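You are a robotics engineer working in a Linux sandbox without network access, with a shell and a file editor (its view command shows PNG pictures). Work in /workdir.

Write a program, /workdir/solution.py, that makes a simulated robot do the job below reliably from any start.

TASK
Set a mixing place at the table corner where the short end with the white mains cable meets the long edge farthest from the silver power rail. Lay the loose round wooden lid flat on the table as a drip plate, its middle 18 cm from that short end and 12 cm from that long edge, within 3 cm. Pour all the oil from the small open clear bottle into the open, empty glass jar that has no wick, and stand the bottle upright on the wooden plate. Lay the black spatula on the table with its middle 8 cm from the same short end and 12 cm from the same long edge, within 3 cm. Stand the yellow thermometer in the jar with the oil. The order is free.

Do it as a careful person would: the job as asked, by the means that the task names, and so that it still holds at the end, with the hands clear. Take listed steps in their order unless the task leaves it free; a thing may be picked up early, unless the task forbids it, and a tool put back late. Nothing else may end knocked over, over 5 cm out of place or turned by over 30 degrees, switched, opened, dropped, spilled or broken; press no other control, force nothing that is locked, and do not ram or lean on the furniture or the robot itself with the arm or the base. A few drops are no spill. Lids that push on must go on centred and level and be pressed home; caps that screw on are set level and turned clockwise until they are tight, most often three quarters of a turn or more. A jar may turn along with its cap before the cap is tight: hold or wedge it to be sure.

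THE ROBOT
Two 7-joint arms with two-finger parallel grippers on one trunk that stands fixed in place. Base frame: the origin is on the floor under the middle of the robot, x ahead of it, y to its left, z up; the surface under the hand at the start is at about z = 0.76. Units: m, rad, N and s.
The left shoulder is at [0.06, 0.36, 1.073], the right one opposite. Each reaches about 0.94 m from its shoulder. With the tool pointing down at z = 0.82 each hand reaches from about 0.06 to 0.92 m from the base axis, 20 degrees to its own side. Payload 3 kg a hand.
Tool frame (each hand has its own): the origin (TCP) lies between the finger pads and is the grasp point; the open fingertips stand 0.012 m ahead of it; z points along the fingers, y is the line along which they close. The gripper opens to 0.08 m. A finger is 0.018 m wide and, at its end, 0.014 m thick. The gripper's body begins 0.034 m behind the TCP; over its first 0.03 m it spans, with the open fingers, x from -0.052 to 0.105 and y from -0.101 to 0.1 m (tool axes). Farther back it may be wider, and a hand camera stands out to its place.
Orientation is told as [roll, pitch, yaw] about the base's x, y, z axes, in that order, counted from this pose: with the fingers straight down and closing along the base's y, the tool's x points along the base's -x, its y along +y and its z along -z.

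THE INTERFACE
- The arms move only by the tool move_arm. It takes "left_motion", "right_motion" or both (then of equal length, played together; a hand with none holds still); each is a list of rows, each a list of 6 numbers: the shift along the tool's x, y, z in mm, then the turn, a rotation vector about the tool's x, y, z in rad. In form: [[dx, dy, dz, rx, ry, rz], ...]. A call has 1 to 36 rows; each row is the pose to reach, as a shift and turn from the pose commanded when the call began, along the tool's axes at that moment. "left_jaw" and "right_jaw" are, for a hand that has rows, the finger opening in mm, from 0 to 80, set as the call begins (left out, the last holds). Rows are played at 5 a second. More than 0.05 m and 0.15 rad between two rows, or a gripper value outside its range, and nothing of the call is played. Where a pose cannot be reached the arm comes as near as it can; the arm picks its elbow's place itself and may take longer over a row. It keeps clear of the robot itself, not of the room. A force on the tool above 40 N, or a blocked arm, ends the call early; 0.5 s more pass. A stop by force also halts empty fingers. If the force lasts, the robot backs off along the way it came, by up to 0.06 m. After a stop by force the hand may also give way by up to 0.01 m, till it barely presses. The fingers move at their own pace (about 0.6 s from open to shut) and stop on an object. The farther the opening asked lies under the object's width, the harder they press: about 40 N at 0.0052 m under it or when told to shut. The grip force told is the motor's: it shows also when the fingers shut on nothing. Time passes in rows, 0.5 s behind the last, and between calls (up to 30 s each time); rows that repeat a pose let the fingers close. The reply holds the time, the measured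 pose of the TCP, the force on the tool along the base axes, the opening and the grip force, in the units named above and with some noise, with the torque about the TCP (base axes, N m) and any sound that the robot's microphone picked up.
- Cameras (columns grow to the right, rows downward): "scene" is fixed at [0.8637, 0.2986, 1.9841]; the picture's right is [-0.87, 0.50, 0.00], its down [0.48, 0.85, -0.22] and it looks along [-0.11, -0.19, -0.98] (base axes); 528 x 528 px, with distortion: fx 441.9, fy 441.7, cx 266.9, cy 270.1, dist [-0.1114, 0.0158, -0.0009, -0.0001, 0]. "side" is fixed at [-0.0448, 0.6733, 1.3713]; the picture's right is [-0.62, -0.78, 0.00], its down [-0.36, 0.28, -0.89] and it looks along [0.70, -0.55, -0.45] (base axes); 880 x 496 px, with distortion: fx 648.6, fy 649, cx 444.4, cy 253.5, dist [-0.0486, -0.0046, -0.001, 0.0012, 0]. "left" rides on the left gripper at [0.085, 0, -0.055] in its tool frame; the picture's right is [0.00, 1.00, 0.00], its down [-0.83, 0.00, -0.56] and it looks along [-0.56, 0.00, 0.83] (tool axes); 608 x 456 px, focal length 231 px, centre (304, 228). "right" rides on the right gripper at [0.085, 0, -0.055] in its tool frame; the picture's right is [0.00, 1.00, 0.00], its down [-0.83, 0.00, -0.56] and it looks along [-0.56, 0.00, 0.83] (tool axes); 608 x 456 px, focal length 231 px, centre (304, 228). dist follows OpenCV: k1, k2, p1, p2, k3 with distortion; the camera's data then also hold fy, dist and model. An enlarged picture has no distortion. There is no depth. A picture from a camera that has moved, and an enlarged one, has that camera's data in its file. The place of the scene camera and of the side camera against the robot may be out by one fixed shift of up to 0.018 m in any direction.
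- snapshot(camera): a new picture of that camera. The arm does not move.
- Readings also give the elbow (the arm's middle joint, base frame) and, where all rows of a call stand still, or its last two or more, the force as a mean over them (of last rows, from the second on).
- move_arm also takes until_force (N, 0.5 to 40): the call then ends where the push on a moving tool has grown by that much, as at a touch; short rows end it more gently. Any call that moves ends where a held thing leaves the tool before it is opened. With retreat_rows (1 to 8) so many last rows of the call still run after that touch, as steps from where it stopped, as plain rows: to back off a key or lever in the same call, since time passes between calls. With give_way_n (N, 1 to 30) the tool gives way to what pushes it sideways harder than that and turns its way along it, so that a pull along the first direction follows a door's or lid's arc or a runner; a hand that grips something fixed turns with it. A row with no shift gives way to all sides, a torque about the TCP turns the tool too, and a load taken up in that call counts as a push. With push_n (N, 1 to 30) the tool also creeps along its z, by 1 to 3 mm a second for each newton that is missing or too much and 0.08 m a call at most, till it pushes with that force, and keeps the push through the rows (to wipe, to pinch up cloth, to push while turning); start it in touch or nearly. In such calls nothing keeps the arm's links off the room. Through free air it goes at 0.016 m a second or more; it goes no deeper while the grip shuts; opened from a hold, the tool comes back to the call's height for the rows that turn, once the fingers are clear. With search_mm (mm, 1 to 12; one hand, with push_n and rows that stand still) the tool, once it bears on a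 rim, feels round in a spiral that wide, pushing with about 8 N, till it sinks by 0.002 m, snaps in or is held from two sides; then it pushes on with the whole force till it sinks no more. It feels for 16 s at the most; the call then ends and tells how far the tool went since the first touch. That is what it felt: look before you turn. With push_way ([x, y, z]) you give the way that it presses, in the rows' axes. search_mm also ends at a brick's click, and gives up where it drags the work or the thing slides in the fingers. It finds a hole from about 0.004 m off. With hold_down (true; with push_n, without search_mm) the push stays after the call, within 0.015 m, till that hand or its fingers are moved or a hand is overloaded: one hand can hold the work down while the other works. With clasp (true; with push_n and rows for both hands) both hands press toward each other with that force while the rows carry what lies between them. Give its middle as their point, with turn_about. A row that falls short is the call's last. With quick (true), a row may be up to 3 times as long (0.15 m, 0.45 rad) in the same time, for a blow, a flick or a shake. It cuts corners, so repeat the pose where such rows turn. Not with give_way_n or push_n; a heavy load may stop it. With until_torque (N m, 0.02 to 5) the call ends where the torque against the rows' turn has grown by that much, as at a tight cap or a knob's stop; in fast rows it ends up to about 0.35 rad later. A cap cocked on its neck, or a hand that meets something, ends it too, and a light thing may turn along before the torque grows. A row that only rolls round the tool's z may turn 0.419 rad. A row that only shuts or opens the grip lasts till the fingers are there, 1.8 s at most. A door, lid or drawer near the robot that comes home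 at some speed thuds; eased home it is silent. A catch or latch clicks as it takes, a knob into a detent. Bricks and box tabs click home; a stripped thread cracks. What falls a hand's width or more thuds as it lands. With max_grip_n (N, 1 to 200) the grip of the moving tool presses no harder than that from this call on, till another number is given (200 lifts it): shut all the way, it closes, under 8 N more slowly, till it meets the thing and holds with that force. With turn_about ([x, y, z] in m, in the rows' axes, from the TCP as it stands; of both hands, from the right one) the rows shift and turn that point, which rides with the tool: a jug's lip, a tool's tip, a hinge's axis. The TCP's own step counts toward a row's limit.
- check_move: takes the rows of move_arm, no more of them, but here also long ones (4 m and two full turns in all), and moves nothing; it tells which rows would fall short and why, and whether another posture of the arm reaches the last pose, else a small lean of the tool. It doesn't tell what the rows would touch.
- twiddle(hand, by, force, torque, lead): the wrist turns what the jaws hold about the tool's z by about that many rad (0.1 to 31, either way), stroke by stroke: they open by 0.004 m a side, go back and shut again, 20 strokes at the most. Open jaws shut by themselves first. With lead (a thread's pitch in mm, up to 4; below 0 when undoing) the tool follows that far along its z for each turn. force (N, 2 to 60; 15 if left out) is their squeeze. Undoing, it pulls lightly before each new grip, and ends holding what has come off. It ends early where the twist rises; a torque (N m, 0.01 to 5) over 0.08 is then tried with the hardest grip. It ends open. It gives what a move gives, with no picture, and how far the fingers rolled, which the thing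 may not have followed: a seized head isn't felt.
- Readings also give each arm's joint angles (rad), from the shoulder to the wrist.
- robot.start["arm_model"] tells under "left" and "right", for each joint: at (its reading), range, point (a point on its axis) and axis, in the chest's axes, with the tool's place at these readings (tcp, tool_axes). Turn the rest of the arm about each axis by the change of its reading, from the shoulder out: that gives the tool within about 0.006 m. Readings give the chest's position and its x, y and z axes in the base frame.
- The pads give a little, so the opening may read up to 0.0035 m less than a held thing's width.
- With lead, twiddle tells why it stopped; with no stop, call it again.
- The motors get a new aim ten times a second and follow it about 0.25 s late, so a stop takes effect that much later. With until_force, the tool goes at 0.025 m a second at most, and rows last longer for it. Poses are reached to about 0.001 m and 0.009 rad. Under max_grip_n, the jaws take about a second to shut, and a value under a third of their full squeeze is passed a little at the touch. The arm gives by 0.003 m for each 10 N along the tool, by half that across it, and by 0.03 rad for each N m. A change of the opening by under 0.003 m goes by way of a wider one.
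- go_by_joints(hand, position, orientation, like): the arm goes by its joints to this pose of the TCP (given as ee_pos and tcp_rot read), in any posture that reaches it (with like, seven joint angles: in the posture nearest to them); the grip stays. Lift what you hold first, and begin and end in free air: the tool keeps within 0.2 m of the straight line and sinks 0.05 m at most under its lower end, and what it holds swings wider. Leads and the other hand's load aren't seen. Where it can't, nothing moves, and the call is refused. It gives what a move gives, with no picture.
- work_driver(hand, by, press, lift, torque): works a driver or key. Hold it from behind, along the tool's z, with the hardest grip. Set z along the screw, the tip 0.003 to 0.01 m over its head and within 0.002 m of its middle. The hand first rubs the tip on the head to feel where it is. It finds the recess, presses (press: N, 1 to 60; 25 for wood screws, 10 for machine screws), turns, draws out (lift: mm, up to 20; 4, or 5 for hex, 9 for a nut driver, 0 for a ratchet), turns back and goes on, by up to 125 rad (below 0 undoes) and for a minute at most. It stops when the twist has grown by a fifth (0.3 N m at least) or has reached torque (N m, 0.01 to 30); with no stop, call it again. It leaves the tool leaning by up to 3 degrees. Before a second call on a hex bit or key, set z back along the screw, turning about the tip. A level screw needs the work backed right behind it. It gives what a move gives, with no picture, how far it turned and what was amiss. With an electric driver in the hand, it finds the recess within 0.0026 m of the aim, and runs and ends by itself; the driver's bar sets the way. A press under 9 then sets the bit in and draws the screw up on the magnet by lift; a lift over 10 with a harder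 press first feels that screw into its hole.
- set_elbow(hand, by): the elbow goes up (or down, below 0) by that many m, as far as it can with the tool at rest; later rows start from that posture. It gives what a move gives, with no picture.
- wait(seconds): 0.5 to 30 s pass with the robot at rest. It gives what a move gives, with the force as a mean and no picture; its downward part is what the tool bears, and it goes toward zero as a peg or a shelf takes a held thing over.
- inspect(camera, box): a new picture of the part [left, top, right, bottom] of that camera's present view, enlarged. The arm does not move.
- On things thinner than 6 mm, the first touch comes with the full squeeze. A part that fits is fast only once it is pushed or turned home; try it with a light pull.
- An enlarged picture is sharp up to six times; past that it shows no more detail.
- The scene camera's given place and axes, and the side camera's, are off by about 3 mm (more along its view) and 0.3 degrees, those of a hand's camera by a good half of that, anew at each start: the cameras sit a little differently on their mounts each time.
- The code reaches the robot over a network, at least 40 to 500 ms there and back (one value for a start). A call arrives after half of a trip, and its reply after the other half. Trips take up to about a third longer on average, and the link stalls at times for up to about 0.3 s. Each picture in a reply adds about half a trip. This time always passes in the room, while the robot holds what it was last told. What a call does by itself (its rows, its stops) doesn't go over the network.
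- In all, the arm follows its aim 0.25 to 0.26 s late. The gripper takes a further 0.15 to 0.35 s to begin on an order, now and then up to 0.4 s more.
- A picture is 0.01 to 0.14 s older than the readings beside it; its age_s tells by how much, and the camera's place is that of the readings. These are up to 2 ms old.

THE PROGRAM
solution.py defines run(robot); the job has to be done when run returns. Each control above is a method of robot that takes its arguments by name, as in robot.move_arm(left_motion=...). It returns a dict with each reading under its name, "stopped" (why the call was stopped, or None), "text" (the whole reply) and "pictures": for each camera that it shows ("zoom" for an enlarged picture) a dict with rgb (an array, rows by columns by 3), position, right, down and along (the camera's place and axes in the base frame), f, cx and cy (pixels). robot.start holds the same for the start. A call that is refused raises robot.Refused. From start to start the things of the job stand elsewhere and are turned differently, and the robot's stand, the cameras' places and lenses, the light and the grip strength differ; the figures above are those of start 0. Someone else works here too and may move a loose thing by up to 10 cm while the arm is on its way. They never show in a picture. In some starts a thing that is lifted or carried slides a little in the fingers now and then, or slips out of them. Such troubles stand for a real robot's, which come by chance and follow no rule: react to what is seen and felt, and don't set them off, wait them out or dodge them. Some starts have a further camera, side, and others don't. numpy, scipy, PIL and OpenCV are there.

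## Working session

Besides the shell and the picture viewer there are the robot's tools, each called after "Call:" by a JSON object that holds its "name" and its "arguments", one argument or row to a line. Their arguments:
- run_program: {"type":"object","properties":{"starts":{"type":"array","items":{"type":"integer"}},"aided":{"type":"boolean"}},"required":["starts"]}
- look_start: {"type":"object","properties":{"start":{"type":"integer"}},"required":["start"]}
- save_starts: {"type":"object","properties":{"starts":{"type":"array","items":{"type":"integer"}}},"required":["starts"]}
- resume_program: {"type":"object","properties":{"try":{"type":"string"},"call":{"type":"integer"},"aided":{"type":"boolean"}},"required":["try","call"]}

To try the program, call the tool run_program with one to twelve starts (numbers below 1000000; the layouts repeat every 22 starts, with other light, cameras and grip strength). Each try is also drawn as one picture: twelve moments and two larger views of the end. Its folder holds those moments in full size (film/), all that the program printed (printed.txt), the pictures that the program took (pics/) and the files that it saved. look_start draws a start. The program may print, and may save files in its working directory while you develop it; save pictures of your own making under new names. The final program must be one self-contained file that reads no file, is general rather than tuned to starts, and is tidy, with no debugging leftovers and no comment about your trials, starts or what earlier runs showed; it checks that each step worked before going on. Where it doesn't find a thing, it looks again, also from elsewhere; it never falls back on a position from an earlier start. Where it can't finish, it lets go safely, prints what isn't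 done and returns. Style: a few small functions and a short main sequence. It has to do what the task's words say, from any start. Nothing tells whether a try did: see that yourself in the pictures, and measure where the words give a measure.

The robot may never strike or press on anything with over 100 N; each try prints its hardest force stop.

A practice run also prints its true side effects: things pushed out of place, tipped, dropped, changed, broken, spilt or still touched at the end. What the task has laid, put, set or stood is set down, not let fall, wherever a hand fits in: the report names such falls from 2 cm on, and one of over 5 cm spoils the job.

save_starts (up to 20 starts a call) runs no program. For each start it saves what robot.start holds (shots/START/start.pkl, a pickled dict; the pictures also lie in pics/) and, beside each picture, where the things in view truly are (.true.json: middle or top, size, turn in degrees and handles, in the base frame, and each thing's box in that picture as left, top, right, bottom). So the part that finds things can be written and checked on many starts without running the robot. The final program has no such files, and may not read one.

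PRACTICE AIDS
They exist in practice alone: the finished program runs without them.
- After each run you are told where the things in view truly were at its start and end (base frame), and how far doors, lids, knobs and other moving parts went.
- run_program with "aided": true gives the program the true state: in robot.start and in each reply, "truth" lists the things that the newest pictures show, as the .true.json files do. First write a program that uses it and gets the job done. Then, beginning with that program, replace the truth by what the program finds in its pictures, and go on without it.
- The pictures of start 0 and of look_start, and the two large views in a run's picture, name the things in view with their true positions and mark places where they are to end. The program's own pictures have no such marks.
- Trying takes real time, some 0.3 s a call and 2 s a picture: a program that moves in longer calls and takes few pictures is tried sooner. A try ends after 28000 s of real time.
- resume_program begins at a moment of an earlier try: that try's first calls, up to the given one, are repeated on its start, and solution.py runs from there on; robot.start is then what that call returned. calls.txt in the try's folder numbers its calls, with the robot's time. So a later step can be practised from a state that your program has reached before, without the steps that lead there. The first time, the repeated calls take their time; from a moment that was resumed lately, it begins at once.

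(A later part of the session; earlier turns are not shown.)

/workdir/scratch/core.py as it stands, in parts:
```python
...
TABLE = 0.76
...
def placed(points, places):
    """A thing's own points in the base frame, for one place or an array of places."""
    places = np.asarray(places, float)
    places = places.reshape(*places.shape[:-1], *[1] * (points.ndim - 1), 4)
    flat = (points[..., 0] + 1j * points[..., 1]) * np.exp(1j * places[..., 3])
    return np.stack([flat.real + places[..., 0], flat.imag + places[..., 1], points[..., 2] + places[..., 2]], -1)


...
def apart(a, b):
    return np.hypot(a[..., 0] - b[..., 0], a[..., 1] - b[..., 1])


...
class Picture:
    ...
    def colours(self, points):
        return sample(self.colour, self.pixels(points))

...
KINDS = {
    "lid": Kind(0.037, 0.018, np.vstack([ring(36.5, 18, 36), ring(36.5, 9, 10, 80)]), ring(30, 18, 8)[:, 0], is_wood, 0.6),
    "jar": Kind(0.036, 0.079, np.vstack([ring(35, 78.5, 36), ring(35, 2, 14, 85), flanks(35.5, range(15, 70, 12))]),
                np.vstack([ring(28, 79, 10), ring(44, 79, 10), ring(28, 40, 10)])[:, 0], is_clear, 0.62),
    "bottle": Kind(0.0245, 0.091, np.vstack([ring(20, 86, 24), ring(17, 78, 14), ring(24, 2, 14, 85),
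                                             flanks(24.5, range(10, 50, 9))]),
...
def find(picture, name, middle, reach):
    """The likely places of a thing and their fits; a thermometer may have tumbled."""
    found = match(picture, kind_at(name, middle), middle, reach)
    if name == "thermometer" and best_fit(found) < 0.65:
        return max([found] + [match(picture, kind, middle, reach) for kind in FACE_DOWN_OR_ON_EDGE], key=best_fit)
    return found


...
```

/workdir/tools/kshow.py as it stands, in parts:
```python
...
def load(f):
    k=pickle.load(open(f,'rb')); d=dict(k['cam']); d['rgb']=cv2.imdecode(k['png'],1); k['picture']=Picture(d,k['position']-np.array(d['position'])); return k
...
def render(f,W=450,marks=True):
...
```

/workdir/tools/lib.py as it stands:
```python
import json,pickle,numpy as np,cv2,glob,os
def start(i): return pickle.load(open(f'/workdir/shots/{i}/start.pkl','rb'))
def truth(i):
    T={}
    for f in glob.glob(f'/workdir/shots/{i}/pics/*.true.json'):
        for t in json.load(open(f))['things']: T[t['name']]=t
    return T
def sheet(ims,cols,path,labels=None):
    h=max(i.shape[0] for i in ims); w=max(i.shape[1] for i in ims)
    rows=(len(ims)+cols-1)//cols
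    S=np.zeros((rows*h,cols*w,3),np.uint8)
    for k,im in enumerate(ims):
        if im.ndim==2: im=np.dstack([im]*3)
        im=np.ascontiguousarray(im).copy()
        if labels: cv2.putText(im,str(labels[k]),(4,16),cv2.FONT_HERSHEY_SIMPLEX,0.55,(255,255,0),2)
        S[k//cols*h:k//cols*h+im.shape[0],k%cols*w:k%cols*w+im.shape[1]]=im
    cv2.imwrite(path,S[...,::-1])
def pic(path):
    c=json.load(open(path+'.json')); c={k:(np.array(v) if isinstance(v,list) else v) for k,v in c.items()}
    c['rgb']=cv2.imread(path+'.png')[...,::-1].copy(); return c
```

Call:
{"name": "run_program", "arguments": {
  "starts": [220,221,222,223,224,225],
  "aided": true
}}

```text
start 220: the program ran to its end; ended at 285 s after 145 calls; force stops 0; side effects: none; picture: runs/036_start220/film.png
truly, at the start (base frame, m): wooden lid middle [0.643, -0.163, 0.771], turned -135.0 degrees; class table top [1.167, 0.417, 0.76], turned -135.0 degrees; oil bottle middle [0.746, 0.004, 0.805], turned -43.0 degrees; candle jar middle [0.47, 0.146, 0.8], turned 145.0 degrees; spatula middle [0.62, 0.166, 0.765], turned -45.0 degrees; thermometer middle [0.701, 0.26, 0.775], turned -135.0 degrees; jar top [0.47, 0.146, 0.77], turned 145.0 degrees; bottle stand middle [1.203, 0.217, 0.78], turned 147.0 degrees; melter lid middle [0.839, -0.065, 0.938], turned -127.0 degrees; wick tube middle [0.496, -0.243, 0.766], turned -132.0 degrees; care card middle [0.681, -0.248, 0.762], turned -43.0 degrees
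truly, at the end (base frame, m): wooden lid middle [0.44, -0.001, 0.768], turned -140.0 degrees; class table top [1.167, 0.417, 0.76], turned -135.0 degrees; oil bottle middle [0.439, -0.001, 0.822], turned 31.0 degrees; candle jar middle [0.47, 0.146, 0.8], turned 145.0 degrees; spatula middle [0.373, -0.074, 0.764], turned 133.0 degrees; thermometer middle [0.465, 0.126, 0.843], turned 167.0 degrees; jar top [0.47, 0.146, 0.77], turned 145.0 degrees; bottle stand middle [1.203, 0.217, 0.78], turned 147.0 degrees; wick tube middle [0.496, -0.243, 0.766], turned -132.0 degrees
truly, parts that move: melter handle turns from 0 (shut) to 132 (open) degrees: 0 at the start, 0 to 0 on the way, 0 at the end; melter heat switch turns from 0 (shut) to 14 (open) degrees: -0 at the start, -0 to -0 on the way, -0 at the end; power button slides from 0 (shut) to 1 (open) mm: -0 at the start, -0 to -0 on the way, -0 at the end; unit button slides from 0 (shut) to 1 (open) mm: -0 at the start, -0 to -0 on the way, -0 at the end; melter handle turns from 0 (shut) to 132 (open) degrees: 0 at the start, 0 to 0 on the way, 0 at the end; melter handle turns from 0 (shut) to 132 (open) degrees: 0 at the start, 0 to 0 on the way, 0 at the end; melter handle turns from 0 (shut) to 132 (open) degrees: 0 at the start, 0 to 0 on the way, 0 at the end
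The mixing place is set.

start 221: the program ran to its end; ended at 269 s after 143 calls; force stops 0; side effects: none; picture: runs/036_start221/film.png
truly, at the start (base frame, m): wooden lid middle [0.714, -0.162, 0.771], turned -135.0 degrees; class table top [1.238, 0.417, 0.76], turned -135.0 degrees; oil bottle middle [0.817, 0.004, 0.805], turned -43.0 degrees; candle jar middle [0.592, 0.053, 0.8], turned -36.0 degrees; spatula middle [0.691, 0.172, 0.765], turned -45.0 degrees; thermometer middle [0.772, 0.26, 0.775], turned -135.0 degrees; jar top [0.592, 0.053, 0.77], turned -36.0 degrees; bottle stand middle [1.34, 0.192, 0.78], turned -135.0 degrees; wick tube middle [0.567, -0.243, 0.766], turned -132.0 degrees
truly, at the end (base frame, m): wooden lid middle [0.51, -0.003, 0.768], turned 157.0 degrees; class table top [1.238, 0.417, 0.76], turned -135.0 degrees; oil bottle middle [0.51, -0.003, 0.822], turned -30.0 degrees; candle jar middle [0.592, 0.053, 0.8], turned -36.0 degrees; spatula middle [0.437, -0.076, 0.764], turned -47.0 degrees; thermometer middle [0.593, 0.033, 0.843], turned 179.0 degrees; jar top [0.592, 0.053, 0.77], turned -36.0 degrees; bottle stand middle [1.34, 0.192, 0.78], turned -135.0 degrees
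truly, parts that move: melter heat switch turns from 0 (shut) to 14 (open) degrees: -0 at the start, -0 to -0 on the way, -0 at the end; power button slides from 0 (shut) to 1 (open) mm: -0 at the start, -0 to -0 on the way, -0 at the end; unit button slides from 0 (shut) to 1 (open) mm: -0 at the start, -0 to -0 on the way, -0 at the end; melter handle turns from 0 (shut) to 132 (open) degrees: 0 at the start, 0 to 0 on the way, 0 at the end; melter handle turns from 0 (shut) to 132 (open) degrees: 0 at the start, 0 to 0 on the way, 0 at the end; melter handle turns from 0 (shut) to 132 (open) degrees: 0 at the start, 0 to 0 on the way, 0 at the end; melter handle turns from 0 (shut) to 132 (open) degrees: 0 at the start, 0 to 0 on the way, 0 at the end
The mixing place is set.

start 222: the program ran to its end; ended at 321 s after 149 calls; force stops 0; side effects: none; picture: runs/036_start222/film.png
truly, at the start (base frame, m): wooden lid middle [0.679, -0.198, 0.771], turned -135.0 degrees; class table top [1.202, 0.382, 0.76], turned -135.0 degrees; oil bottle middle [0.781, -0.031, 0.805], turned -43.0 degrees; candle jar middle [0.539, 0.132, 0.8], turned 63.0 degrees; spatula middle [0.671, 0.139, 0.765], turned -45.0 degrees; thermometer middle [0.737, 0.225, 0.775], turned -135.0 degrees; jar top [0.539, 0.132, 0.77], turned 63.0 degrees; bottle stand middle [1.273, 0.161, 0.78], turned 134.0 degrees; melter lid middle [0.875, -0.1, 0.938], turned -127.0 degrees; melter lid middle [0.96, 0.115, 0.938], turned 124.0 degrees; wick tube middle [0.531, -0.279, 0.766], turned -132.0 degrees; probe cap middle [0.685, 0.277, 0.766], turned -135.0 degrees; care card middle [0.717, -0.283, 0.762], turned -43.0 degrees
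truly, at the end (base frame, m): wooden lid middle [0.481, -0.04, 0.768], turned -127.0 degrees; class table top [1.202, 0.382, 0.76], turned -135.0 degrees; oil bottle middle [0.482, -0.038, 0.822], turned 34.0 degrees; candle jar middle [0.539, 0.132, 0.8], turned 63.0 degrees; spatula middle [0.411, -0.111, 0.764], turned -48.0 degrees; thermometer middle [0.545, 0.113, 0.843], turned -160.0 degrees; jar top [0.539, 0.132, 0.77], turned 63.0 degrees; bottle stand middle [1.273, 0.161, 0.78], turned 134.0 degrees; wick tube middle [0.531, -0.279, 0.766], turned -132.0 degrees
truly, parts that move: melter handle turns from 0 (shut) to 132 (open) degrees: 0 at the start, 0 to 0 on the way, 0 at the end; melter heat switch turns from 0 (shut) to 14 (open) degrees: -0 at the start, -0 to -0 on the way, -0 at the end; power button slides from 0 (shut) to 1 (open) mm: -0 at the start, -0 to -0 on the way, -0 at the end; unit button slides from 0 (shut) to 1 (open) mm: -0 at the start, -0 to -0 on the way, -0 at the end; melter handle turns from 0 (shut) to 132 (open) degrees: 0 at the start, 0 to 0 on the way, 0 at the end; melter handle turns from 0 (shut) to 132 (open) degrees: 0 at the start, 0 to 0 on the way, 0 at the end; melter handle turns from 0 (shut) to 132 (open) degrees: 0 at the start, 0 to 0 on the way, 0 at the end
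The mixing place is set.

start 223: the program ran to its end; ended at 358 s after 178 calls; force stops 0; side effects: none; picture: runs/036_start223/film.png
truly, at the start (base frame, m): wooden lid middle [0.608, -0.198, 0.771], turned -135.0 degrees; class table top [1.132, 0.382, 0.76], turned -135.0 degrees; oil bottle middle [0.53, 0.073, 0.805], turned 114.0 degrees; candle jar middle [0.459, 0.127, 0.8], turned -123.0 degrees; spatula middle [0.588, 0.124, 0.765], turned -45.0 degrees; thermometer middle [0.666, 0.225, 0.775], turned -135.0 degrees; jar top [0.459, 0.127, 0.77], turned -123.0 degrees; bottle stand middle [1.234, 0.156, 0.78], turned -135.0 degrees; melter lid middle [0.804, -0.1, 0.938], turned -127.0 degrees; wick tube middle [0.461, -0.279, 0.766], turned -132.0 degrees; melter handle middle [0.813, -0.03, 0.875], turned to 0.0 degrees (shut 0.0, open 132.0); laminated menu middle [0.651, -0.229, 0.761], turned -43.0 degrees; laminated guide middle [0.654, -0.23, 0.762], turned -44.0 degrees; probe cap middle [0.614, 0.277, 0.766], turned -135.0 degrees
truly, at the end (base frame, m): wooden lid middle [0.402, -0.034, 0.768], turned -138.0 degrees; class table top [1.132, 0.382, 0.76], turned -135.0 degrees; oil bottle middle [0.401, -0.037, 0.822], turned 81.0 degrees; candle jar middle [0.459, 0.127, 0.8], turned -123.0 degrees; spatula middle [0.333, -0.11, 0.764], turned -82.0 degrees; thermometer middle [0.442, 0.116, 0.843], turned 119.0 degrees; jar top [0.459, 0.127, 0.77], turned -123.0 degrees; bottle stand middle [1.234, 0.156, 0.78], turned -135.0 degrees; wick tube middle [0.461, -0.279, 0.766], turned -132.0 degrees
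truly, parts that move: melter handle turns from 0 (shut) to 132 (open) degrees: 0 at the start, 0 to 0 on the way, 0 at the end; melter heat switch turns from 0 (shut) to 14 (open) degrees: -0 at the start, -0 to -0 on the way, -0 at the end; power button slides from 0 (shut) to 1 (open) mm: -0 at the start, -0 to -0 on the way, -0 at the end; unit button slides from 0 (shut) to 1 (open) mm: -0 at the start, -0 to -0 on the way, -0 at the end; melter handle turns from 0 (shut) to 132 (open) degrees: 0 at the start, 0 to 0 on the way, 0 at the end; melter handle turns from 0 (shut) to 132 (open) degrees: 0 at the start, 0 to 0 on the way, 0 at the end
The spatula has to wait: no free way to grasp the spatula.
The spatula has to wait: the left hand did not get there: stopped in row 9 (left hand): the held thing left the tool; the commanded pose is now the measured one.
The mixing place is set.

start 224: the program ran to its end; ended at 289 s after 152 calls; force stops 0; side effects: none; picture: runs/036_start224/film.png
truly, at the start (base frame, m): wooden lid middle [0.643, -0.163, 0.771], turned -135.0 degrees; class table top [1.167, 0.417, 0.76], turned -135.0 degrees; oil bottle middle [0.746, 0.004, 0.805], turned -43.0 degrees; candle jar middle [0.482, 0.154, 0.8], turned -11.0 degrees; spatula middle [0.606, 0.196, 0.765], turned -45.0 degrees; thermometer middle [0.701, 0.26, 0.775], turned -135.0 degrees; jar top [0.482, 0.154, 0.77], turned -11.0 degrees; bottle stand middle [1.186, 0.213, 0.78], turned 141.0 degrees; probe cap middle [0.649, 0.312, 0.766], turned -135.0 degrees; melter lid middle [0.839, -0.065, 0.938], turned -127.0 degrees; laminated guide middle [0.765, 0.297, 0.761], turned -134.0 degrees; laminated menu middle [0.768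, 0.295, 0.762], turned -134.0 degrees; work mat middle [0.778, 0.283, 0.76], turned -135.0 degrees
truly, at the end (base frame, m): wooden lid middle [0.44, -0.003, 0.768], turned -140.0 degrees; class table top [1.167, 0.417, 0.76], turned -135.0 degrees; oil bottle middle [0.44, -0.005, 0.822], turned 28.0 degrees; candle jar middle [0.482, 0.154, 0.8], turned -12.0 degrees; spatula middle [0.364, -0.068, 0.764], turned -45.0 degrees; thermometer middle [0.465, 0.143, 0.843], turned 123.0 degrees; jar top [0.482, 0.154, 0.77], turned -12.0 degrees; bottle stand middle [1.186, 0.213, 0.78], turned 141.0 degrees; wick tube middle [0.496, -0.243, 0.766], turned -132.0 degrees
truly, parts that move: melter heat switch turns from 0 (shut) to 14 (open) degrees: -0 at the start, -0 to -0 on the way, -0 at the end; melter handle turns from 0 (shut) to 132 (open) degrees: 0 at the start, 0 to 0 on the way, 0 at the end; power button slides from 0 (shut) to 1 (open) mm: -0 at the start, -0 to -0 on the way, -0 at the end; unit button slides from 0 (shut) to 1 (open) mm: -0 at the start, -0 to -0 on the way, -0 at the end; melter handle turns from 0 (shut) to 132 (open) degrees: 0 at the start, 0 to 0 on the way, 0 at the end; melter handle turns from 0 (shut) to 132 (open) degrees: 0 at the start, 0 to 0 on the way, 0 at the end; melter handle turns from 0 (shut) to 132 (open) degrees: 0 at the start, 0 to 0 on the way, 0 at the end
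The mixing place is set.

start 225: the program ran to its end; ended at 269 s after 147 calls; force stops 0; side effects: none; picture: runs/036_start225/film.png
truly, at the start (base frame, m): wooden lid middle [0.643, -0.163, 0.771], turned -135.0 degrees; class table top [1.167, 0.417, 0.76], turned -135.0 degrees; oil bottle middle [0.746, 0.004, 0.805], turned -43.0 degrees; candle jar middle [0.503, 0.149, 0.8], turned -98.0 degrees; spatula middle [0.617, 0.171, 0.765], turned -45.0 degrees; thermometer middle [0.701, 0.26, 0.775], turned -135.0 degrees; jar top [0.503, 0.149, 0.77], turned -98.0 degrees; bottle stand middle [1.215, 0.237, 0.78], turned -53.0 degrees; melter lid middle [0.839, -0.065, 0.938], turned -127.0 degrees; wick tube middle [0.496, -0.243, 0.766], turned -132.0 degrees; care card middle [0.681, -0.248, 0.762], turned -43.0 degrees; laminated menu middle [0.686, -0.194, 0.761], turned -43.0 degrees; laminated guide middle [0.689, -0.195, 0.762], turned -44.0 degrees; work mat middle [0.698, -0.194, 0.76], turned -43.0 degrees; wick holder middle [0.7, -0.027, 0.762], turned -48.0 degrees; melter heat switch middle [0.812, -0.101, 0.784], turned to -0.0 degrees (shut 0.0, open 14.0)
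truly, at the end (base frame, m): wooden lid middle [0.441, 0.003, 0.768], turned -144.0 degrees; class table top [1.167, 0.417, 0.76], turned -135.0 degrees; oil bottle middle [0.439, 0.001, 0.822], turned -14.0 degrees; candle jar middle [0.503, 0.149, 0.8], turned -98.0 degrees; spatula middle [0.367, -0.069, 0.764], turned -47.0 degrees; thermometer middle [0.495, 0.13, 0.843], turned 153.0 degrees; jar top [0.503, 0.149, 0.77], turned -98.0 degrees; bottle stand middle [1.215, 0.237, 0.78], turned -53.0 degrees; wick tube middle [0.496, -0.243, 0.766], turned -132.0 degrees
truly, parts that move: melter heat switch turns from 0 (shut) to 14 (open) degrees: -0 at the start, -0 to -0 on the way, -0 at the end; melter handle turns from 0 (shut) to 132 (open) degrees: 0 at the start, 0 to 0 on the way, 0 at the end; power button slides from 0 (shut) to 1 (open) mm: -0 at the start, -0 to -0 on the way, -0 at the end; unit button slides from 0 (shut) to 1 (open) mm: -0 at the start, -0 to -0 on the way, -0 at the end; melter handle turns from 0 (shut) to 132 (open) degrees: 0 at the start, 0 to 0 on the way, 0 at the end; melter handle turns from 0 (shut) to 132 (open) degrees: 0 at the start, 0 to 0 on the way, 0 at the end; melter handle turns from 0 (shut) to 132 (open) degrees: 0 at the start, 0 to 0 on the way, 0 at the end
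The mixing place is set.
```

```bash
cd /workdir; for d in runs/036_*; do echo $d; grep -B2 CLINGS $d/log.txt | grep -v '^--' | awk '/FIND/{split($6,a,"/"); printf "%s ", a[1]} /CLINGS/{print $2,$3}' | tr '\n' ';'; echo; done; python3 tools/brief.py -s 036_; python3 tools/brief.py 036_start223
```

```text
runs/036_start220
1.05 0.27 lid False;0.91 0.63 spatula False;0.79 0.80 bottle False;
runs/036_start221
1.05 0.39 lid False;0.88 0.43 spatula False;0.80 0.80 bottle False;
runs/036_start222
1.01 0.36 lid False;0.98 0.59 spatula False;0.81 0.82 bottle False;
runs/036_start223
1.04 0.34 lid False;0.80 0.80 bottle False;1.02 0.48 spatula False;
runs/036_start224
1.06 0.30 lid False;0.94 0.77 spatula False;0.78 0.78 bottle False;
runs/036_start225
1.04 0.31 lid False;0.95 0.60 spatula False;0.80 0.80 bottle False;
== 036_start220 <53 spatula d0.12 0.91 ERR4> <59 BYJOINTS [0.881, -1.264, -1.018, 2.419, -0.675, 1.466, -0.937]> tints 0.045 -0.008
== 036_start221 <27 lid d0.11 r0.02 LOW 0.39/0.35 e12> <52 spatula d0.15 0.88 ERR5> tints 0.057 0.008
== 036_start222 <27 lid d0.11 r0.02 LOW 0.36/0.29 e1> <44 jar d1.34 0.62/0.42 ERR71> <55 spatula d0.11 0.98 ERR5> <80 jar d0.24 0.80/0.80 ERR82> tints 0.046 -0.008
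== 036_start223 33 !! TROUBLE no free way to grasp the spatula  <82 bottle d1.4 r0.014 LOW 0.58/0.35 e5> STOPPED stopped in row 9 (left hand): the held thing left the tool; the commanded pose is now the measured  100 !! TROUBLE the left hand did not get there: stopped in row 9 (left hand): the held thing left the tool; the comma <134 spatula d0.11 1.02 ERR5> <173 BYJOINTS [0.88, -1.265, -1.019, 2.421, -0.675, 1.466, -0.937]> tints 0.052 0.004
== 036_start224 <39 spatula d0.16 0.99 ERR7> <53 spatula d0.11 0.77 ERR19> <65 bottle d0.22 0.85 ERR5> <75 bottle d0.2 0.83 ERR4> <122 thermometer d0.16 0.88/0.24 ERR4> <124 thermometer d0.14 0.81 ERR5> tints 0.047 -0.016
== 036_start225 <11 bottle d1.26 0.58 ERR206> <47 jar d1.29 0.60/0.41 ERR101> tints 0.041 -0.006
== 036_start223 
  9 lid right x0.000 yaw76 p0 [18 gap 0.0725] [24 touch z 0.7754] 
  33 !! TROUBLE no free way to grasp the spatula 
  35 bottle left x0.002 yaw-77 p62 [44 gap 0.0379] [hold 1.20 0.8,-0.2,0. -0.d] sw-2 tint0.052 [hold 1.21 0.4,0.,0. -0.d] sw0 tint0.004 [hold 1.08 0.8,-0.2,-1.1 -0.d] sw-1 [71 touch z 0.8514] <82 bottle d1.4 r0.014 LOW 0.58/0.35 e5> 
  86 spatula left x0.015 yaw-45 p0 [95 gap 0.0103] 
  100 100 t=208.3 move_arm  left[18] p[0.594, 0.1128, 0.9006] r[0.004, 0.003, -0.794] F[0.1, -1.3, 0.7] gap 0.0002 g18.3 STOPPED stopped in row 9 (left hand): the held thing left the tool; the commanded pose is now the measured one 
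  100 !! TROUBLE the left hand did not get there: stopped in row 9 (left hand): the held thing left the tool; the commanded pose is now the measured one 
  113 spatula left x0.015 yaw-46 p0 [122 gap 0.0099] <134 spatula d0.11 1.02 ERR5> 
  144 thermometer left x0.000 yaw-43 p0 [153 gap 0.0445] [hold 0.81 0.8,-0.2,8.6 0.d] [166 touch z 0.9024] <173 BYJOINTS [0.88, -1.265, -1.019, 2.421, -0.675, 1.466, -0.937]>
```

```bash
cd /workdir; grep -n -A9 '^43 t=' runs/036_start222/log.txt | sed 's/ q\[.*\]//' | cut -c1-200; echo; grep -n -A12 '^79 t=' runs/036_start222/log.txt | sed 's/ q\[.*\]//' | cut -c1-200; echo;  grep -n -A9 '^46 t=' runs/036_start225/log.txt | sed 's/ q\[.*\]//' | cut -c1-200; echo; grep -n -B3 -A6 '^100 t=' runs/036_start223/log.txt | sed 's/ q\[.*\]//' | cut -c1-260
```

```text
76:43 t=96.4 move_arm left_jaw=0 max_grip_n=200 left[7] p[0.6777, 0.1273, 0.7768] r[0.007, -0.005, -0.779] F[-0.1, 0.3, -0.2] gap 0.01 g37.1
77-44 t=None inspect camera=scene box=[208, 140, 316, 248]
78-   FIND jar d=1.34 reach=0.125 fits 0.62/0.42/0.36 err right 54.6 xy 62.7,33.3 0.1s
79-45 t=None inspect camera=scene box=[258, 183, 346, 271]
80-   FIND jar d=1.33 reach=0.014 fits 0.59 err right 54.5 xy 62.4,33.3 0.1s
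81-46 t=None inspect camera=scene box=[257, 190, 345, 278]
82-   FIND jar d=1.32 reach=0.014 fits 0.40 err right 50.4 xy 82.4,20.5 0.1s
83-47 t=None inspect camera=scene box=[187, 234, 293, 340]
84-   FIND bottle d=1.28 reach=0.125 fits 0.93/0.73 err right -1.1 xy 1.9,-2.0 0.1s
85-48 t=None check_move  every row is in reach

142:79 t=None inspect camera=left box=[27, 144, 577, 456]
143-   HOLD bottle fit 1.28 change mm [-0.4  0.5 -3. ] deg [ 0. -0.] now [1.4000e-03 5.0000e-04 7.2200e-02 0.0000e+00 1.0821e+00]
144-   SWING -1
145-80 t=None inspect camera=left box=[66, 71, 541, 456]
146-   FIND jar d=0.24 reach=0.125 fits 0.80/0.80 err right 2.9 xy -32.1,-75.5 0.3s
147-81 t=None check_move  every row is in reach
148-   CARRY to_pour z 0.878 mid [0.502 0.05 ] to [ 0.5    0.051  0.878 -2.01   1.082] 3s
149-82 t=180.0 move_arm  left[5] p[0.5007, 0.0499, 0.8773] r[-0.002, 1.082, -2.012] F[0.7, 0.7, -2.3] gap 0.0391 g36.6
150-      TRUTH oil bottle [0.501, 0.05, 0.848] y35.0 t0
151-83 t=None inspect camera=left box=[27, 144, 577, 456]
152-   TINT 0.046
153-84 t=184.3 move_arm  left[14] p[0.5236, 0.0997, 0.8858] r[0.005, 0.124, -2.009] F[0.1, -0.4, -1.9] gap 0.039 g36.6
154-      TRUTH oil bottle [0.514, 0.079, 0.866] y23.0 t51

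82:46 t=79.5 move_arm left_jaw=0 max_grip_n=200 left[7] p[0.6244, 0.1561, 0.7769] r[0.0, -0.006, -0.792] F[0.8, 0.2, -0.6] gap 0.0102 g21.7
83-47 t=None inspect camera=scene box=[266, 224, 374, 333]
84-   FIND jar d=1.29 reach=0.125 fits 0.60/0.41/0.31 err right -99.8 xy 92.2,-40.4 0.1s
85-48 t=None inspect camera=scene box=[264, 251, 352, 339]
86-   FIND jar d=1.28 reach=0.014 fits 0.57 err right -99.8 xy 92.2,-40.2 0.1s
87-49 t=None inspect camera=scene box=[176, 204, 277, 307]
88-   FIND bottle d=1.30 reach=0.125 fits 0.85/0.29/0.22 err right -1.5 xy 1.2,-1.4 0.1s
89-50 t=None check_move  every row is in reach
90-   CARRY to_rest z 0.887 mid [0.501 0.037] to [ 0.377 -0.084  0.799 -0.786  0.   ] 1s
91-51 t=87.8 move_arm  left[33] p[0.3773, -0.0854, 0.7997] r[0.0, -0.005, -0.785] F[0.0, -0.7, 0.2] gap 0.0102 g22.4

184-   FIND bottle d=1.40 reach=0.03 fits 0.77/0.38 err right 0.0 xy -2.6,0.1 0.1s
185-99 t=None check_move  every row is in reach
186-   CARRY to_rest z 0.916 mid [ 0.463 -0.004] to [ 0.331 -0.122  0.798 -1.394  0.   ] 2s
187:100 t=208.3 move_arm  left[18] p[0.594, 0.1128, 0.9006] r[0.004, 0.003, -0.794] F[0.1, -1.3, 0.7] gap 0.0002 g18.3 STOPPED stopped in row 9 (left hand): the held thing left the tool; the commanded pose is now the measured one
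188-      TRUTH spatula [0.584, 0.132, 0.765] y-50.0 t4
189-   TROUBLE the left hand did not get there: stopped in row 9 (left hand): the held thing left the tool; the commanded pose is now the measured one
190-101 t=210.9 move_arm left_jaw=36.0 max_grip_n=200 left[7] p[0.5941, 0.1131, 0.8989] r[0.002, 0.003, -0.794] F[-0.1, -0.2, 0.2] gap 0.0359 g0.0
191-102 t=213.5 move_arm  left[9] p[0.5945, 0.1136, 0.9206] r[0.002, 0.003, -0.794] F[-0.2, 0.3, 0.8] gap 0.0359 g0.1
192-103 t=215.9 move_arm  left[8] p[0.5942, 0.1132, 1.0296] r[0.002, 0.003, -0.794] F[0.2, -0.2, -0.5] gap 0.0359 g0.0
193-104 t=None check_move  every row is in reach
```

```bash
cd /workdir; cat tools/kshow.py; python3 tools/kshow.py 036_start222:44,45 036_start225:47,48 2>&1 | tail
```

```text
import sys; sys.path.insert(0,'/workdir/tools'); sys.path.insert(0,'/workdir/scratch')
from lib import *
import core as S
from core import *
def load(f):
    k=pickle.load(open(f,'rb')); d=dict(k['cam']); d['rgb']=cv2.imdecode(k['png'],1); k['picture']=Picture(d,k['position']-np.array(d['position'])); return k
def draw(im,P,strokes,col):
    for a in P.pixels(strokes): cv2.circle(im,(int(a.mean().real+.5),int(a.mean().imag+.5)),2,col,-1)
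def render(f,W=450,marks=True):
    k=load(f); P=k['picture']; im=P.data['rgb'].copy(); lab=os.path.basename(f)[2:-4]
    if k['kind']=='find':
        r=find(P,k['name'],k['middle'],k['reach'])
        for (pl,fit),col in zip(r[:2],((255,0,0),(0,128,255))):
            pl=pl.copy()
            if not KINDS[k['name']].long: pl[3]=np.arctan2(P.position[1]-pl[1],P.position[0]-pl[0])
            if marks: draw(im,P,placed(KINDS[k['name']].outline,pl),col)
            lab+=f' {fit:.2f}'
    else:
        h,fit=find_hold(P,k['pose'],k['name'],k['hold']); o=HELD_OUTLINES[k['name']][0][1]; lab+=f' {fit:.2f}'
        if marks: draw(im,P,from_tool(k['pose'],to_tool(h,o.reshape(-1,3))).reshape(-1,2,3),(255,0,0))
    s=min(W/im.shape[1],W/im.shape[0]); return cv2.resize(im,None,fx=s,fy=s,interpolation=cv2.INTER_AREA),lab
if __name__=='__main__':
    fs=[]
    for a in sys.argv[1:]:
        run,ids=a.split(':')
        for i in ids.split(','): fs+=sorted(glob.glob(f'/workdir/runs/{run}/k_{i}*.pkl'))
    R=[render(f) for f in fs]; sheet([r[0] for r in R],3,'/workdir/view/a.png',[r[1] for r in R])
Traceback (most recent call last):
  File "/workdir/tools/kshow.py", line 27, in <module>
    R=[render(f) for f in fs]; sheet([r[0] for r in R],3,'/workdir/view/a.png',[r[1] for r in R])
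                               ~~~~~^^^^^^^^^^^^^^^^^^^^^^^^^^^^^^^^^^^^^^^^^^^^^^^^^^^^^^^^^^^^^
  File "/workdir/tools/lib.py", line 9, in sheet
    h=max(i.shape[0] for i in ims); w=max(i.shape[1] for i in ims)
ValueError: max() iterable argument is empty
```

```bash
cd /workdir; python3 tools/kshow.py 036_start222:044,045,080 036_start225:047,048,011 2>&1 | tail
```

```text
(no output)
```

View /workdir/view/a.png

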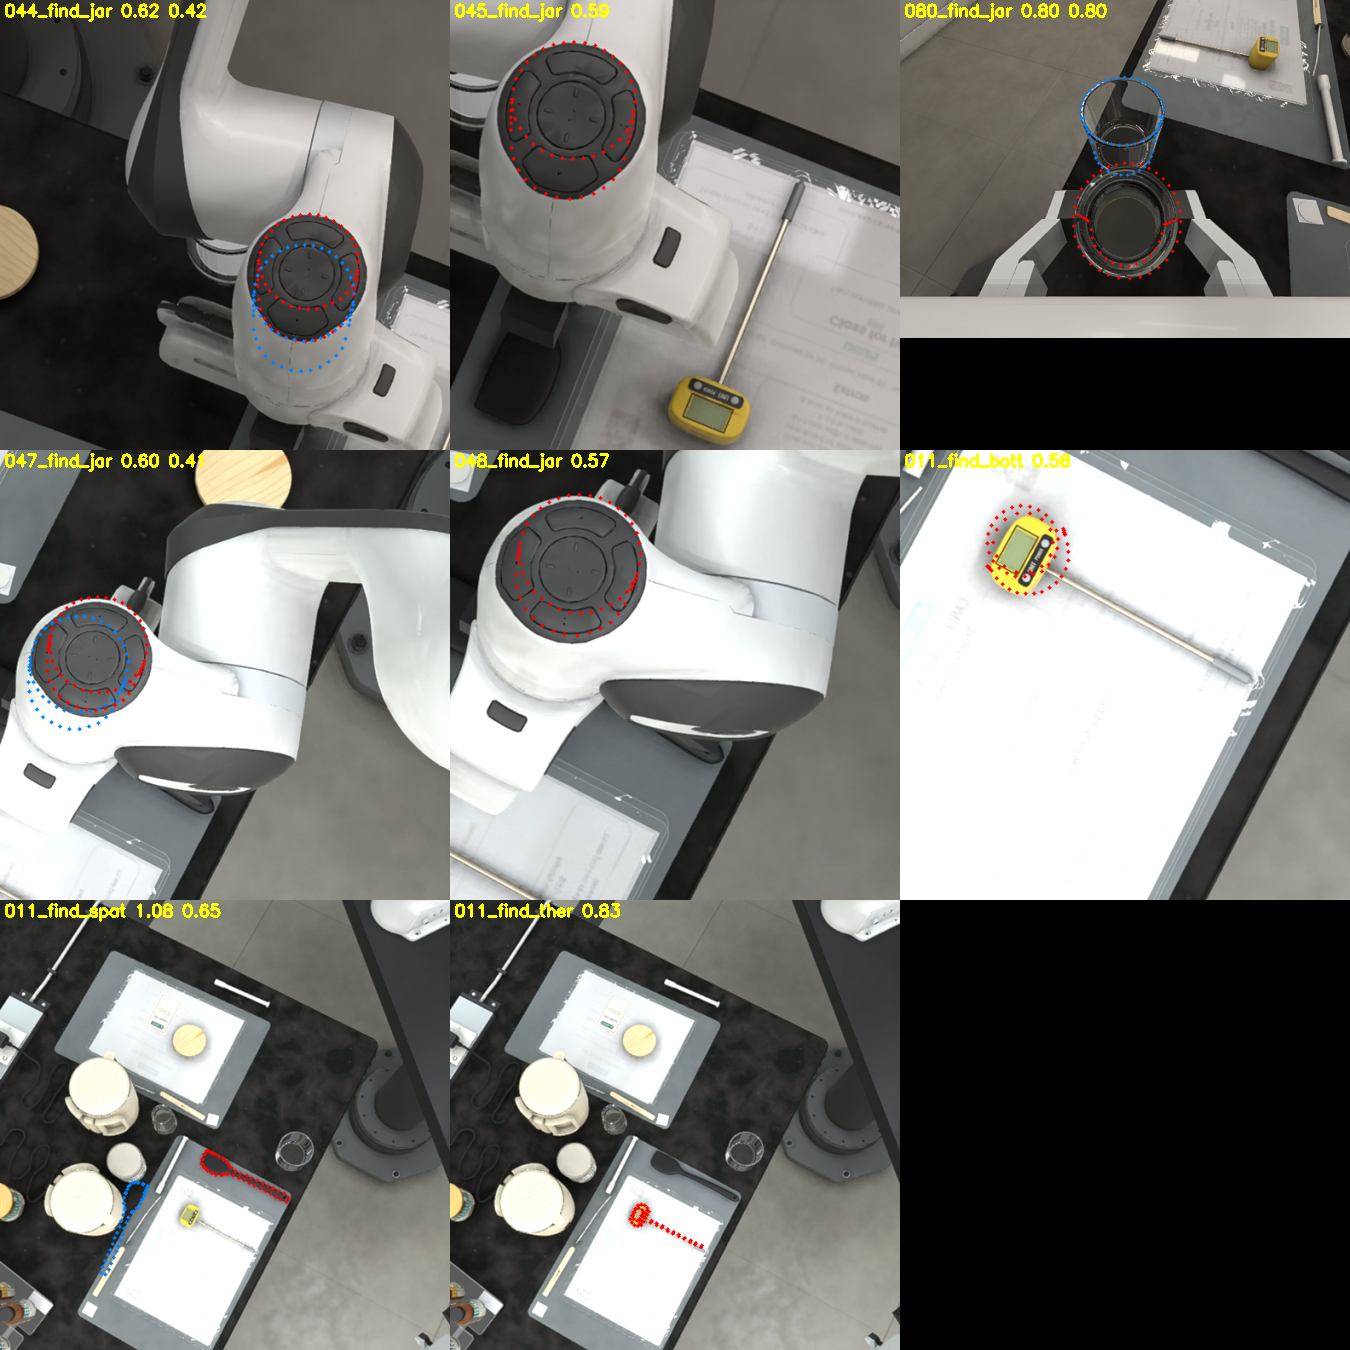

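```bash
cd /workdir; cat > tools/yellow.py <<'E'
import sys; sys.path.insert(0,'/workdir/tools')
from kshow import *
from multiprocessing import Pool
N={"jar":"candle jar","bottle":"oil bottle"}
def one(f):
    k=load(f); P=k['picture']; name=k['name']; out=[]
    if k['middle'][2]>TABLE+0.01 or N[name] not in k['truth']: return out
    t=np.array(k['truth'][N[name]]['centre'])
    for pl,fit in find(P,name,k['middle'],k['reach'])[:3]:
        if fit<0.5: continue
        c=P.colours(placed(KINDS[name].spots,pl)); m,a,b=np.split(c,3,-2)
        out.append((f.split('/')[-2]+'/'+os.path.basename(f),name,round(float(fit),2),round(float(apart(pl,t)),3),*[round(float(np.median(x[...,1]-x[...,2])),2) for x in (m,b)]))
    return out
if __name__=='__main__':
    fs=[f for r in ('018','019','023','028','036') for n in ('jar','bott') for f in glob.glob(f'/workdir/runs/{r}_*/k_*find_{n}.pkl')]
    print(len(fs))
    with Pool(8) as p: R=[x for o in p.map(one,fs) for x in o]
    for name in N:
        T=np.array([r[4:] for r in R if r[1]==name and r[3]<0.012]); print(name,len(T),'true G-B percentiles',np.percentile(T,[0,50,99,100],axis=0).T)
        for r in sorted([r for r in R if r[1]==name and r[3]>0.02],key=lambda r:-r[2])[:14]: print('   ',r)
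E
nproc; time python3 tools/yellow.py
```

```text
2
957
jar 373 true G-B percentiles [[-0.04    0.      0.04    0.06  ]
 [-0.04    0.      0.0428  0.05  ]]
    ('018_start25/k_044_find_jar.pkl', 'jar', 0.93, 0.095, 0.01, 0.01)
    ('036_start225/k_008_find_jar.pkl', 'jar', 0.84, 0.324, 0.21, 0.19)
    ('036_start222/k_080_find_jar.pkl', 'jar', 0.8, 0.082, 0.01, -0.02)
    ('019_start32/k_072_find_jar.pkl', 'jar', 0.79, 0.081, 0.01, -0.01)
    ('019_start32/k_076_find_jar.pkl', 'jar', 0.77, 0.08, -0.01, -0.02)
    ('018_start22/k_069_find_jar.pkl', 'jar', 0.76, 0.083, -0.01, -0.03)
    ('018_start28/k_044_find_jar.pkl', 'jar', 0.73, 0.084, 0.01, -0.02)
    ('018_start30/k_065_find_jar.pkl', 'jar', 0.72, 0.092, -0.01, -0.01)
    ('018_start23/k_068_find_jar.pkl', 'jar', 0.65, 0.092, 0.01, 0.09)
    ('018_start22/k_102_find_jar.pkl', 'jar', 0.63, 0.397, 0.02, 0.06)
    ('019_start36/k_008_find_jar.pkl', 'jar', 0.63, 0.337, 0.04, 0.04)
    ('018_start29/k_008_find_jar.pkl', 'jar', 0.62, 0.346, -0.03, -0.03)
    ('019_start29/k_008_find_jar.pkl', 'jar', 0.62, 0.346, -0.03, -0.03)
    ('028_start219/k_072_find_jar.pkl', 'jar', 0.62, 0.086, 0.02, -0.02)
bottle 241 true G-B percentiles [[-0.02  0.04  0.06  0.06]
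 [-0.01  0.02  0.05  0.06]]
    ('036_start221/k_020_find_bott.pkl', 'bottle', 0.81, 0.121, 0.09, 0.09)
    ('023_start49/k_019_find_bott.pkl', 'bottle', 0.77, 0.096, 0.09, 0.09)
    ('036_start221/k_045_find_bott.pkl', 'bottle', 0.77, 0.117, 0.1, 0.1)
    ('019_start38/k_019_find_bott.pkl', 'bottle', 0.76, 0.114, 0.1, 0.1)
    ('018_start22/k_018_find_bott.pkl', 'bottle', 0.75, 0.113, 0.09, 0.1)
    ('023_start45/k_019_find_bott.pkl', 'bottle', 0.75, 0.125, 0.09, 0.09)
    ('018_start22/k_042_find_bott.pkl', 'bottle', 0.74, 0.109, 0.1, 0.1)
    ('019_start38/k_043_find_bott.pkl', 'bottle', 0.74, 0.116, 0.09, 0.09)
    ('019_start34/k_044_find_bott.pkl', 'bottle', 0.74, 0.098, 0.1, 0.09)
    ('023_start49/k_043_find_bott.pkl', 'bottle', 0.74, 0.099, 0.09, 0.1)
    ('036_start222/k_020_find_bott.pkl', 'bottle', 0.74, 0.116, 0.1, 0.1)
    ('036_start222/k_047_find_bott.pkl', 'bottle', 0.73, 0.115, 0.09, 0.09)
    ('018_start30/k_018_find_bott.pkl', 'bottle', 0.72, 0.106, 0.11, 0.1)
    ('019_start34/k_020_find_bott.pkl', 'bottle', 0.72, 0.095, 0.1, 0.1)
real	1m22.160s
user	2m37.094s
sys	0m3.640s
```

```bash
cd /workdir; python3 - <<'E'
import sys; sys.path.insert(0,'/workdir/tools')
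from kshow import *
fs=['018_start25/k_044_find_jar','036_start225/k_008_find_jar','018_start28/k_044_find_jar','036_start221/k_020_find_bott','018_start23/k_068_find_jar','018_start22/k_102_find_jar']
R=[render(f'/workdir/runs/{f}.pkl') for f in fs]; sheet([r[0] for r in R],3,'/workdir/view/a.png',[r[1] for r in R])
E
sed -n 10,22p runs/036_start225/log.txt | cut -c1-150; grep -A8 '^44 t=' runs/018_start25/log.txt | cut -c1-150;  grep -A8 '^44 t=' runs/018_start28/log.txt | cut -c1-150
```

```text
8 t=None inspect camera=scene box=[121, 111, 425, 407]
   FIND lid d=1.30 reach=0.45 fits 1.04/0.72 err right -1.3 xy 0.9,-1.4 0.2s
   FIND melter d=1.30 reach=0.5 fits 1.00/0.81/0.55 at [ 0.847 -0.062  0.76   0.   ] 0.3s
   FIND closed jar d=1.30 reach=0.5 fits 1.04/1.02 at [0.846 0.072 0.76  0.   ] 0.3s
   FIND jar d=1.30 reach=0.45 fits 1.02/0.84/0.49 err right -1.0 xy 0.4,-2.2 0.7s
   FIND bottle d=1.30 reach=0.45 fits 0.68/0.65/0.61 err right -2.4 xy 1.2,-4.7 0.6s
9 t=None inspect camera=scene box=[208, 233, 296, 321]
   FIND bottle d=1.30 reach=0.014 fits 0.88 err right -1.5 xy 1.2,-1.4 0.1s
10 t=None inspect camera=scene box=[298, 261, 386, 349]
   FIND bottle d=1.29 reach=0.014 fits 0.46 err right 267.8 xy -235.3,148.6 0.1s
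11 t=None inspect camera=scene box=[225, 301, 313, 389]
   FIND bottle d=1.26 reach=0.014 fits 0.58 err right 56.2 xy 2.4,206.1 0.2s
   FIND spatula d=1.30 reach=0.45 fits 1.08/0.65/0.64 err right -0.6 xy 0.6,0.1 a -0.0 3.1s
44 t=None inspect camera=left box=[59, 17, 552, 456]
   FIND jar d=0.23 reach=0.125 fits 0.93/0.86 err right -0.0 xy -25.2,-91.2 0.5s
45 t=None check_move  every row is in reach
   CARRY to_pour z 0.878 mid [0.434 0.037] to [ 0.435  0.038  0.878 -1.839  0.908] 2s
46 t=89.3 move_arm  left[5] p[0.435, 0.0375, 0.8775] r[-0.001, 0.908, -1.841] F[0.1, 0.2, -1.6] gap 0.0393 g21.5 q[0.326, 0.6, 0.691, 1.967, -0.934, 1
47 t=None inspect camera=left box=[43, 131, 568, 456]
   TINT 0.054
48 t=92.8 move_arm  left[14] p[0.4498, 0.0907, 0.8849] r[0.0, -0.052, -1.84] F[0.6, 0.6, -1.2] gap 0.0393 g20.6 q[-0.504, 0.229, 1.059, 2.492, -0.291,
      TRUTH oil bottle [0.444, 0.069, 0.866] y66.0 t55
44 t=None inspect camera=left box=[53, 62, 558, 456]
   FIND jar d=0.23 reach=0.125 fits 0.75/0.73 err right -0.2 xy -0.2,-0.3 0.4s
45 t=None check_move  every row is in reach
   CARRY to_pour z 0.868 mid [ 0.491 -0.011] to [ 0.478 -0.009  0.861 -1.872  1.082] 3s
46 t=104.4 move_arm  left[7] p[0.4771, -0.0094, 0.8622] r[0.002, 1.085, -1.864] F[0.0, 0.7, -1.7] gap 0.0389 g26.6 q[0.627, 0.808, 0.45, 1.62, -0.984,
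      TRUTH oil bottle [0.478, -0.007, 0.832] y72.0 t0
47 t=None inspect camera=left box=[25, 143, 572, 456]
   HOLD bottle fit 1.20 change mm [ 0.   0.2 -0.4] deg [0. 0.] now [1.8000e-03 2.0000e-04 6.7800e-02 0.0000e+00 1.0821e+00]
48 t=None inspect camera=left box=[37, 55, 566, 456]
```

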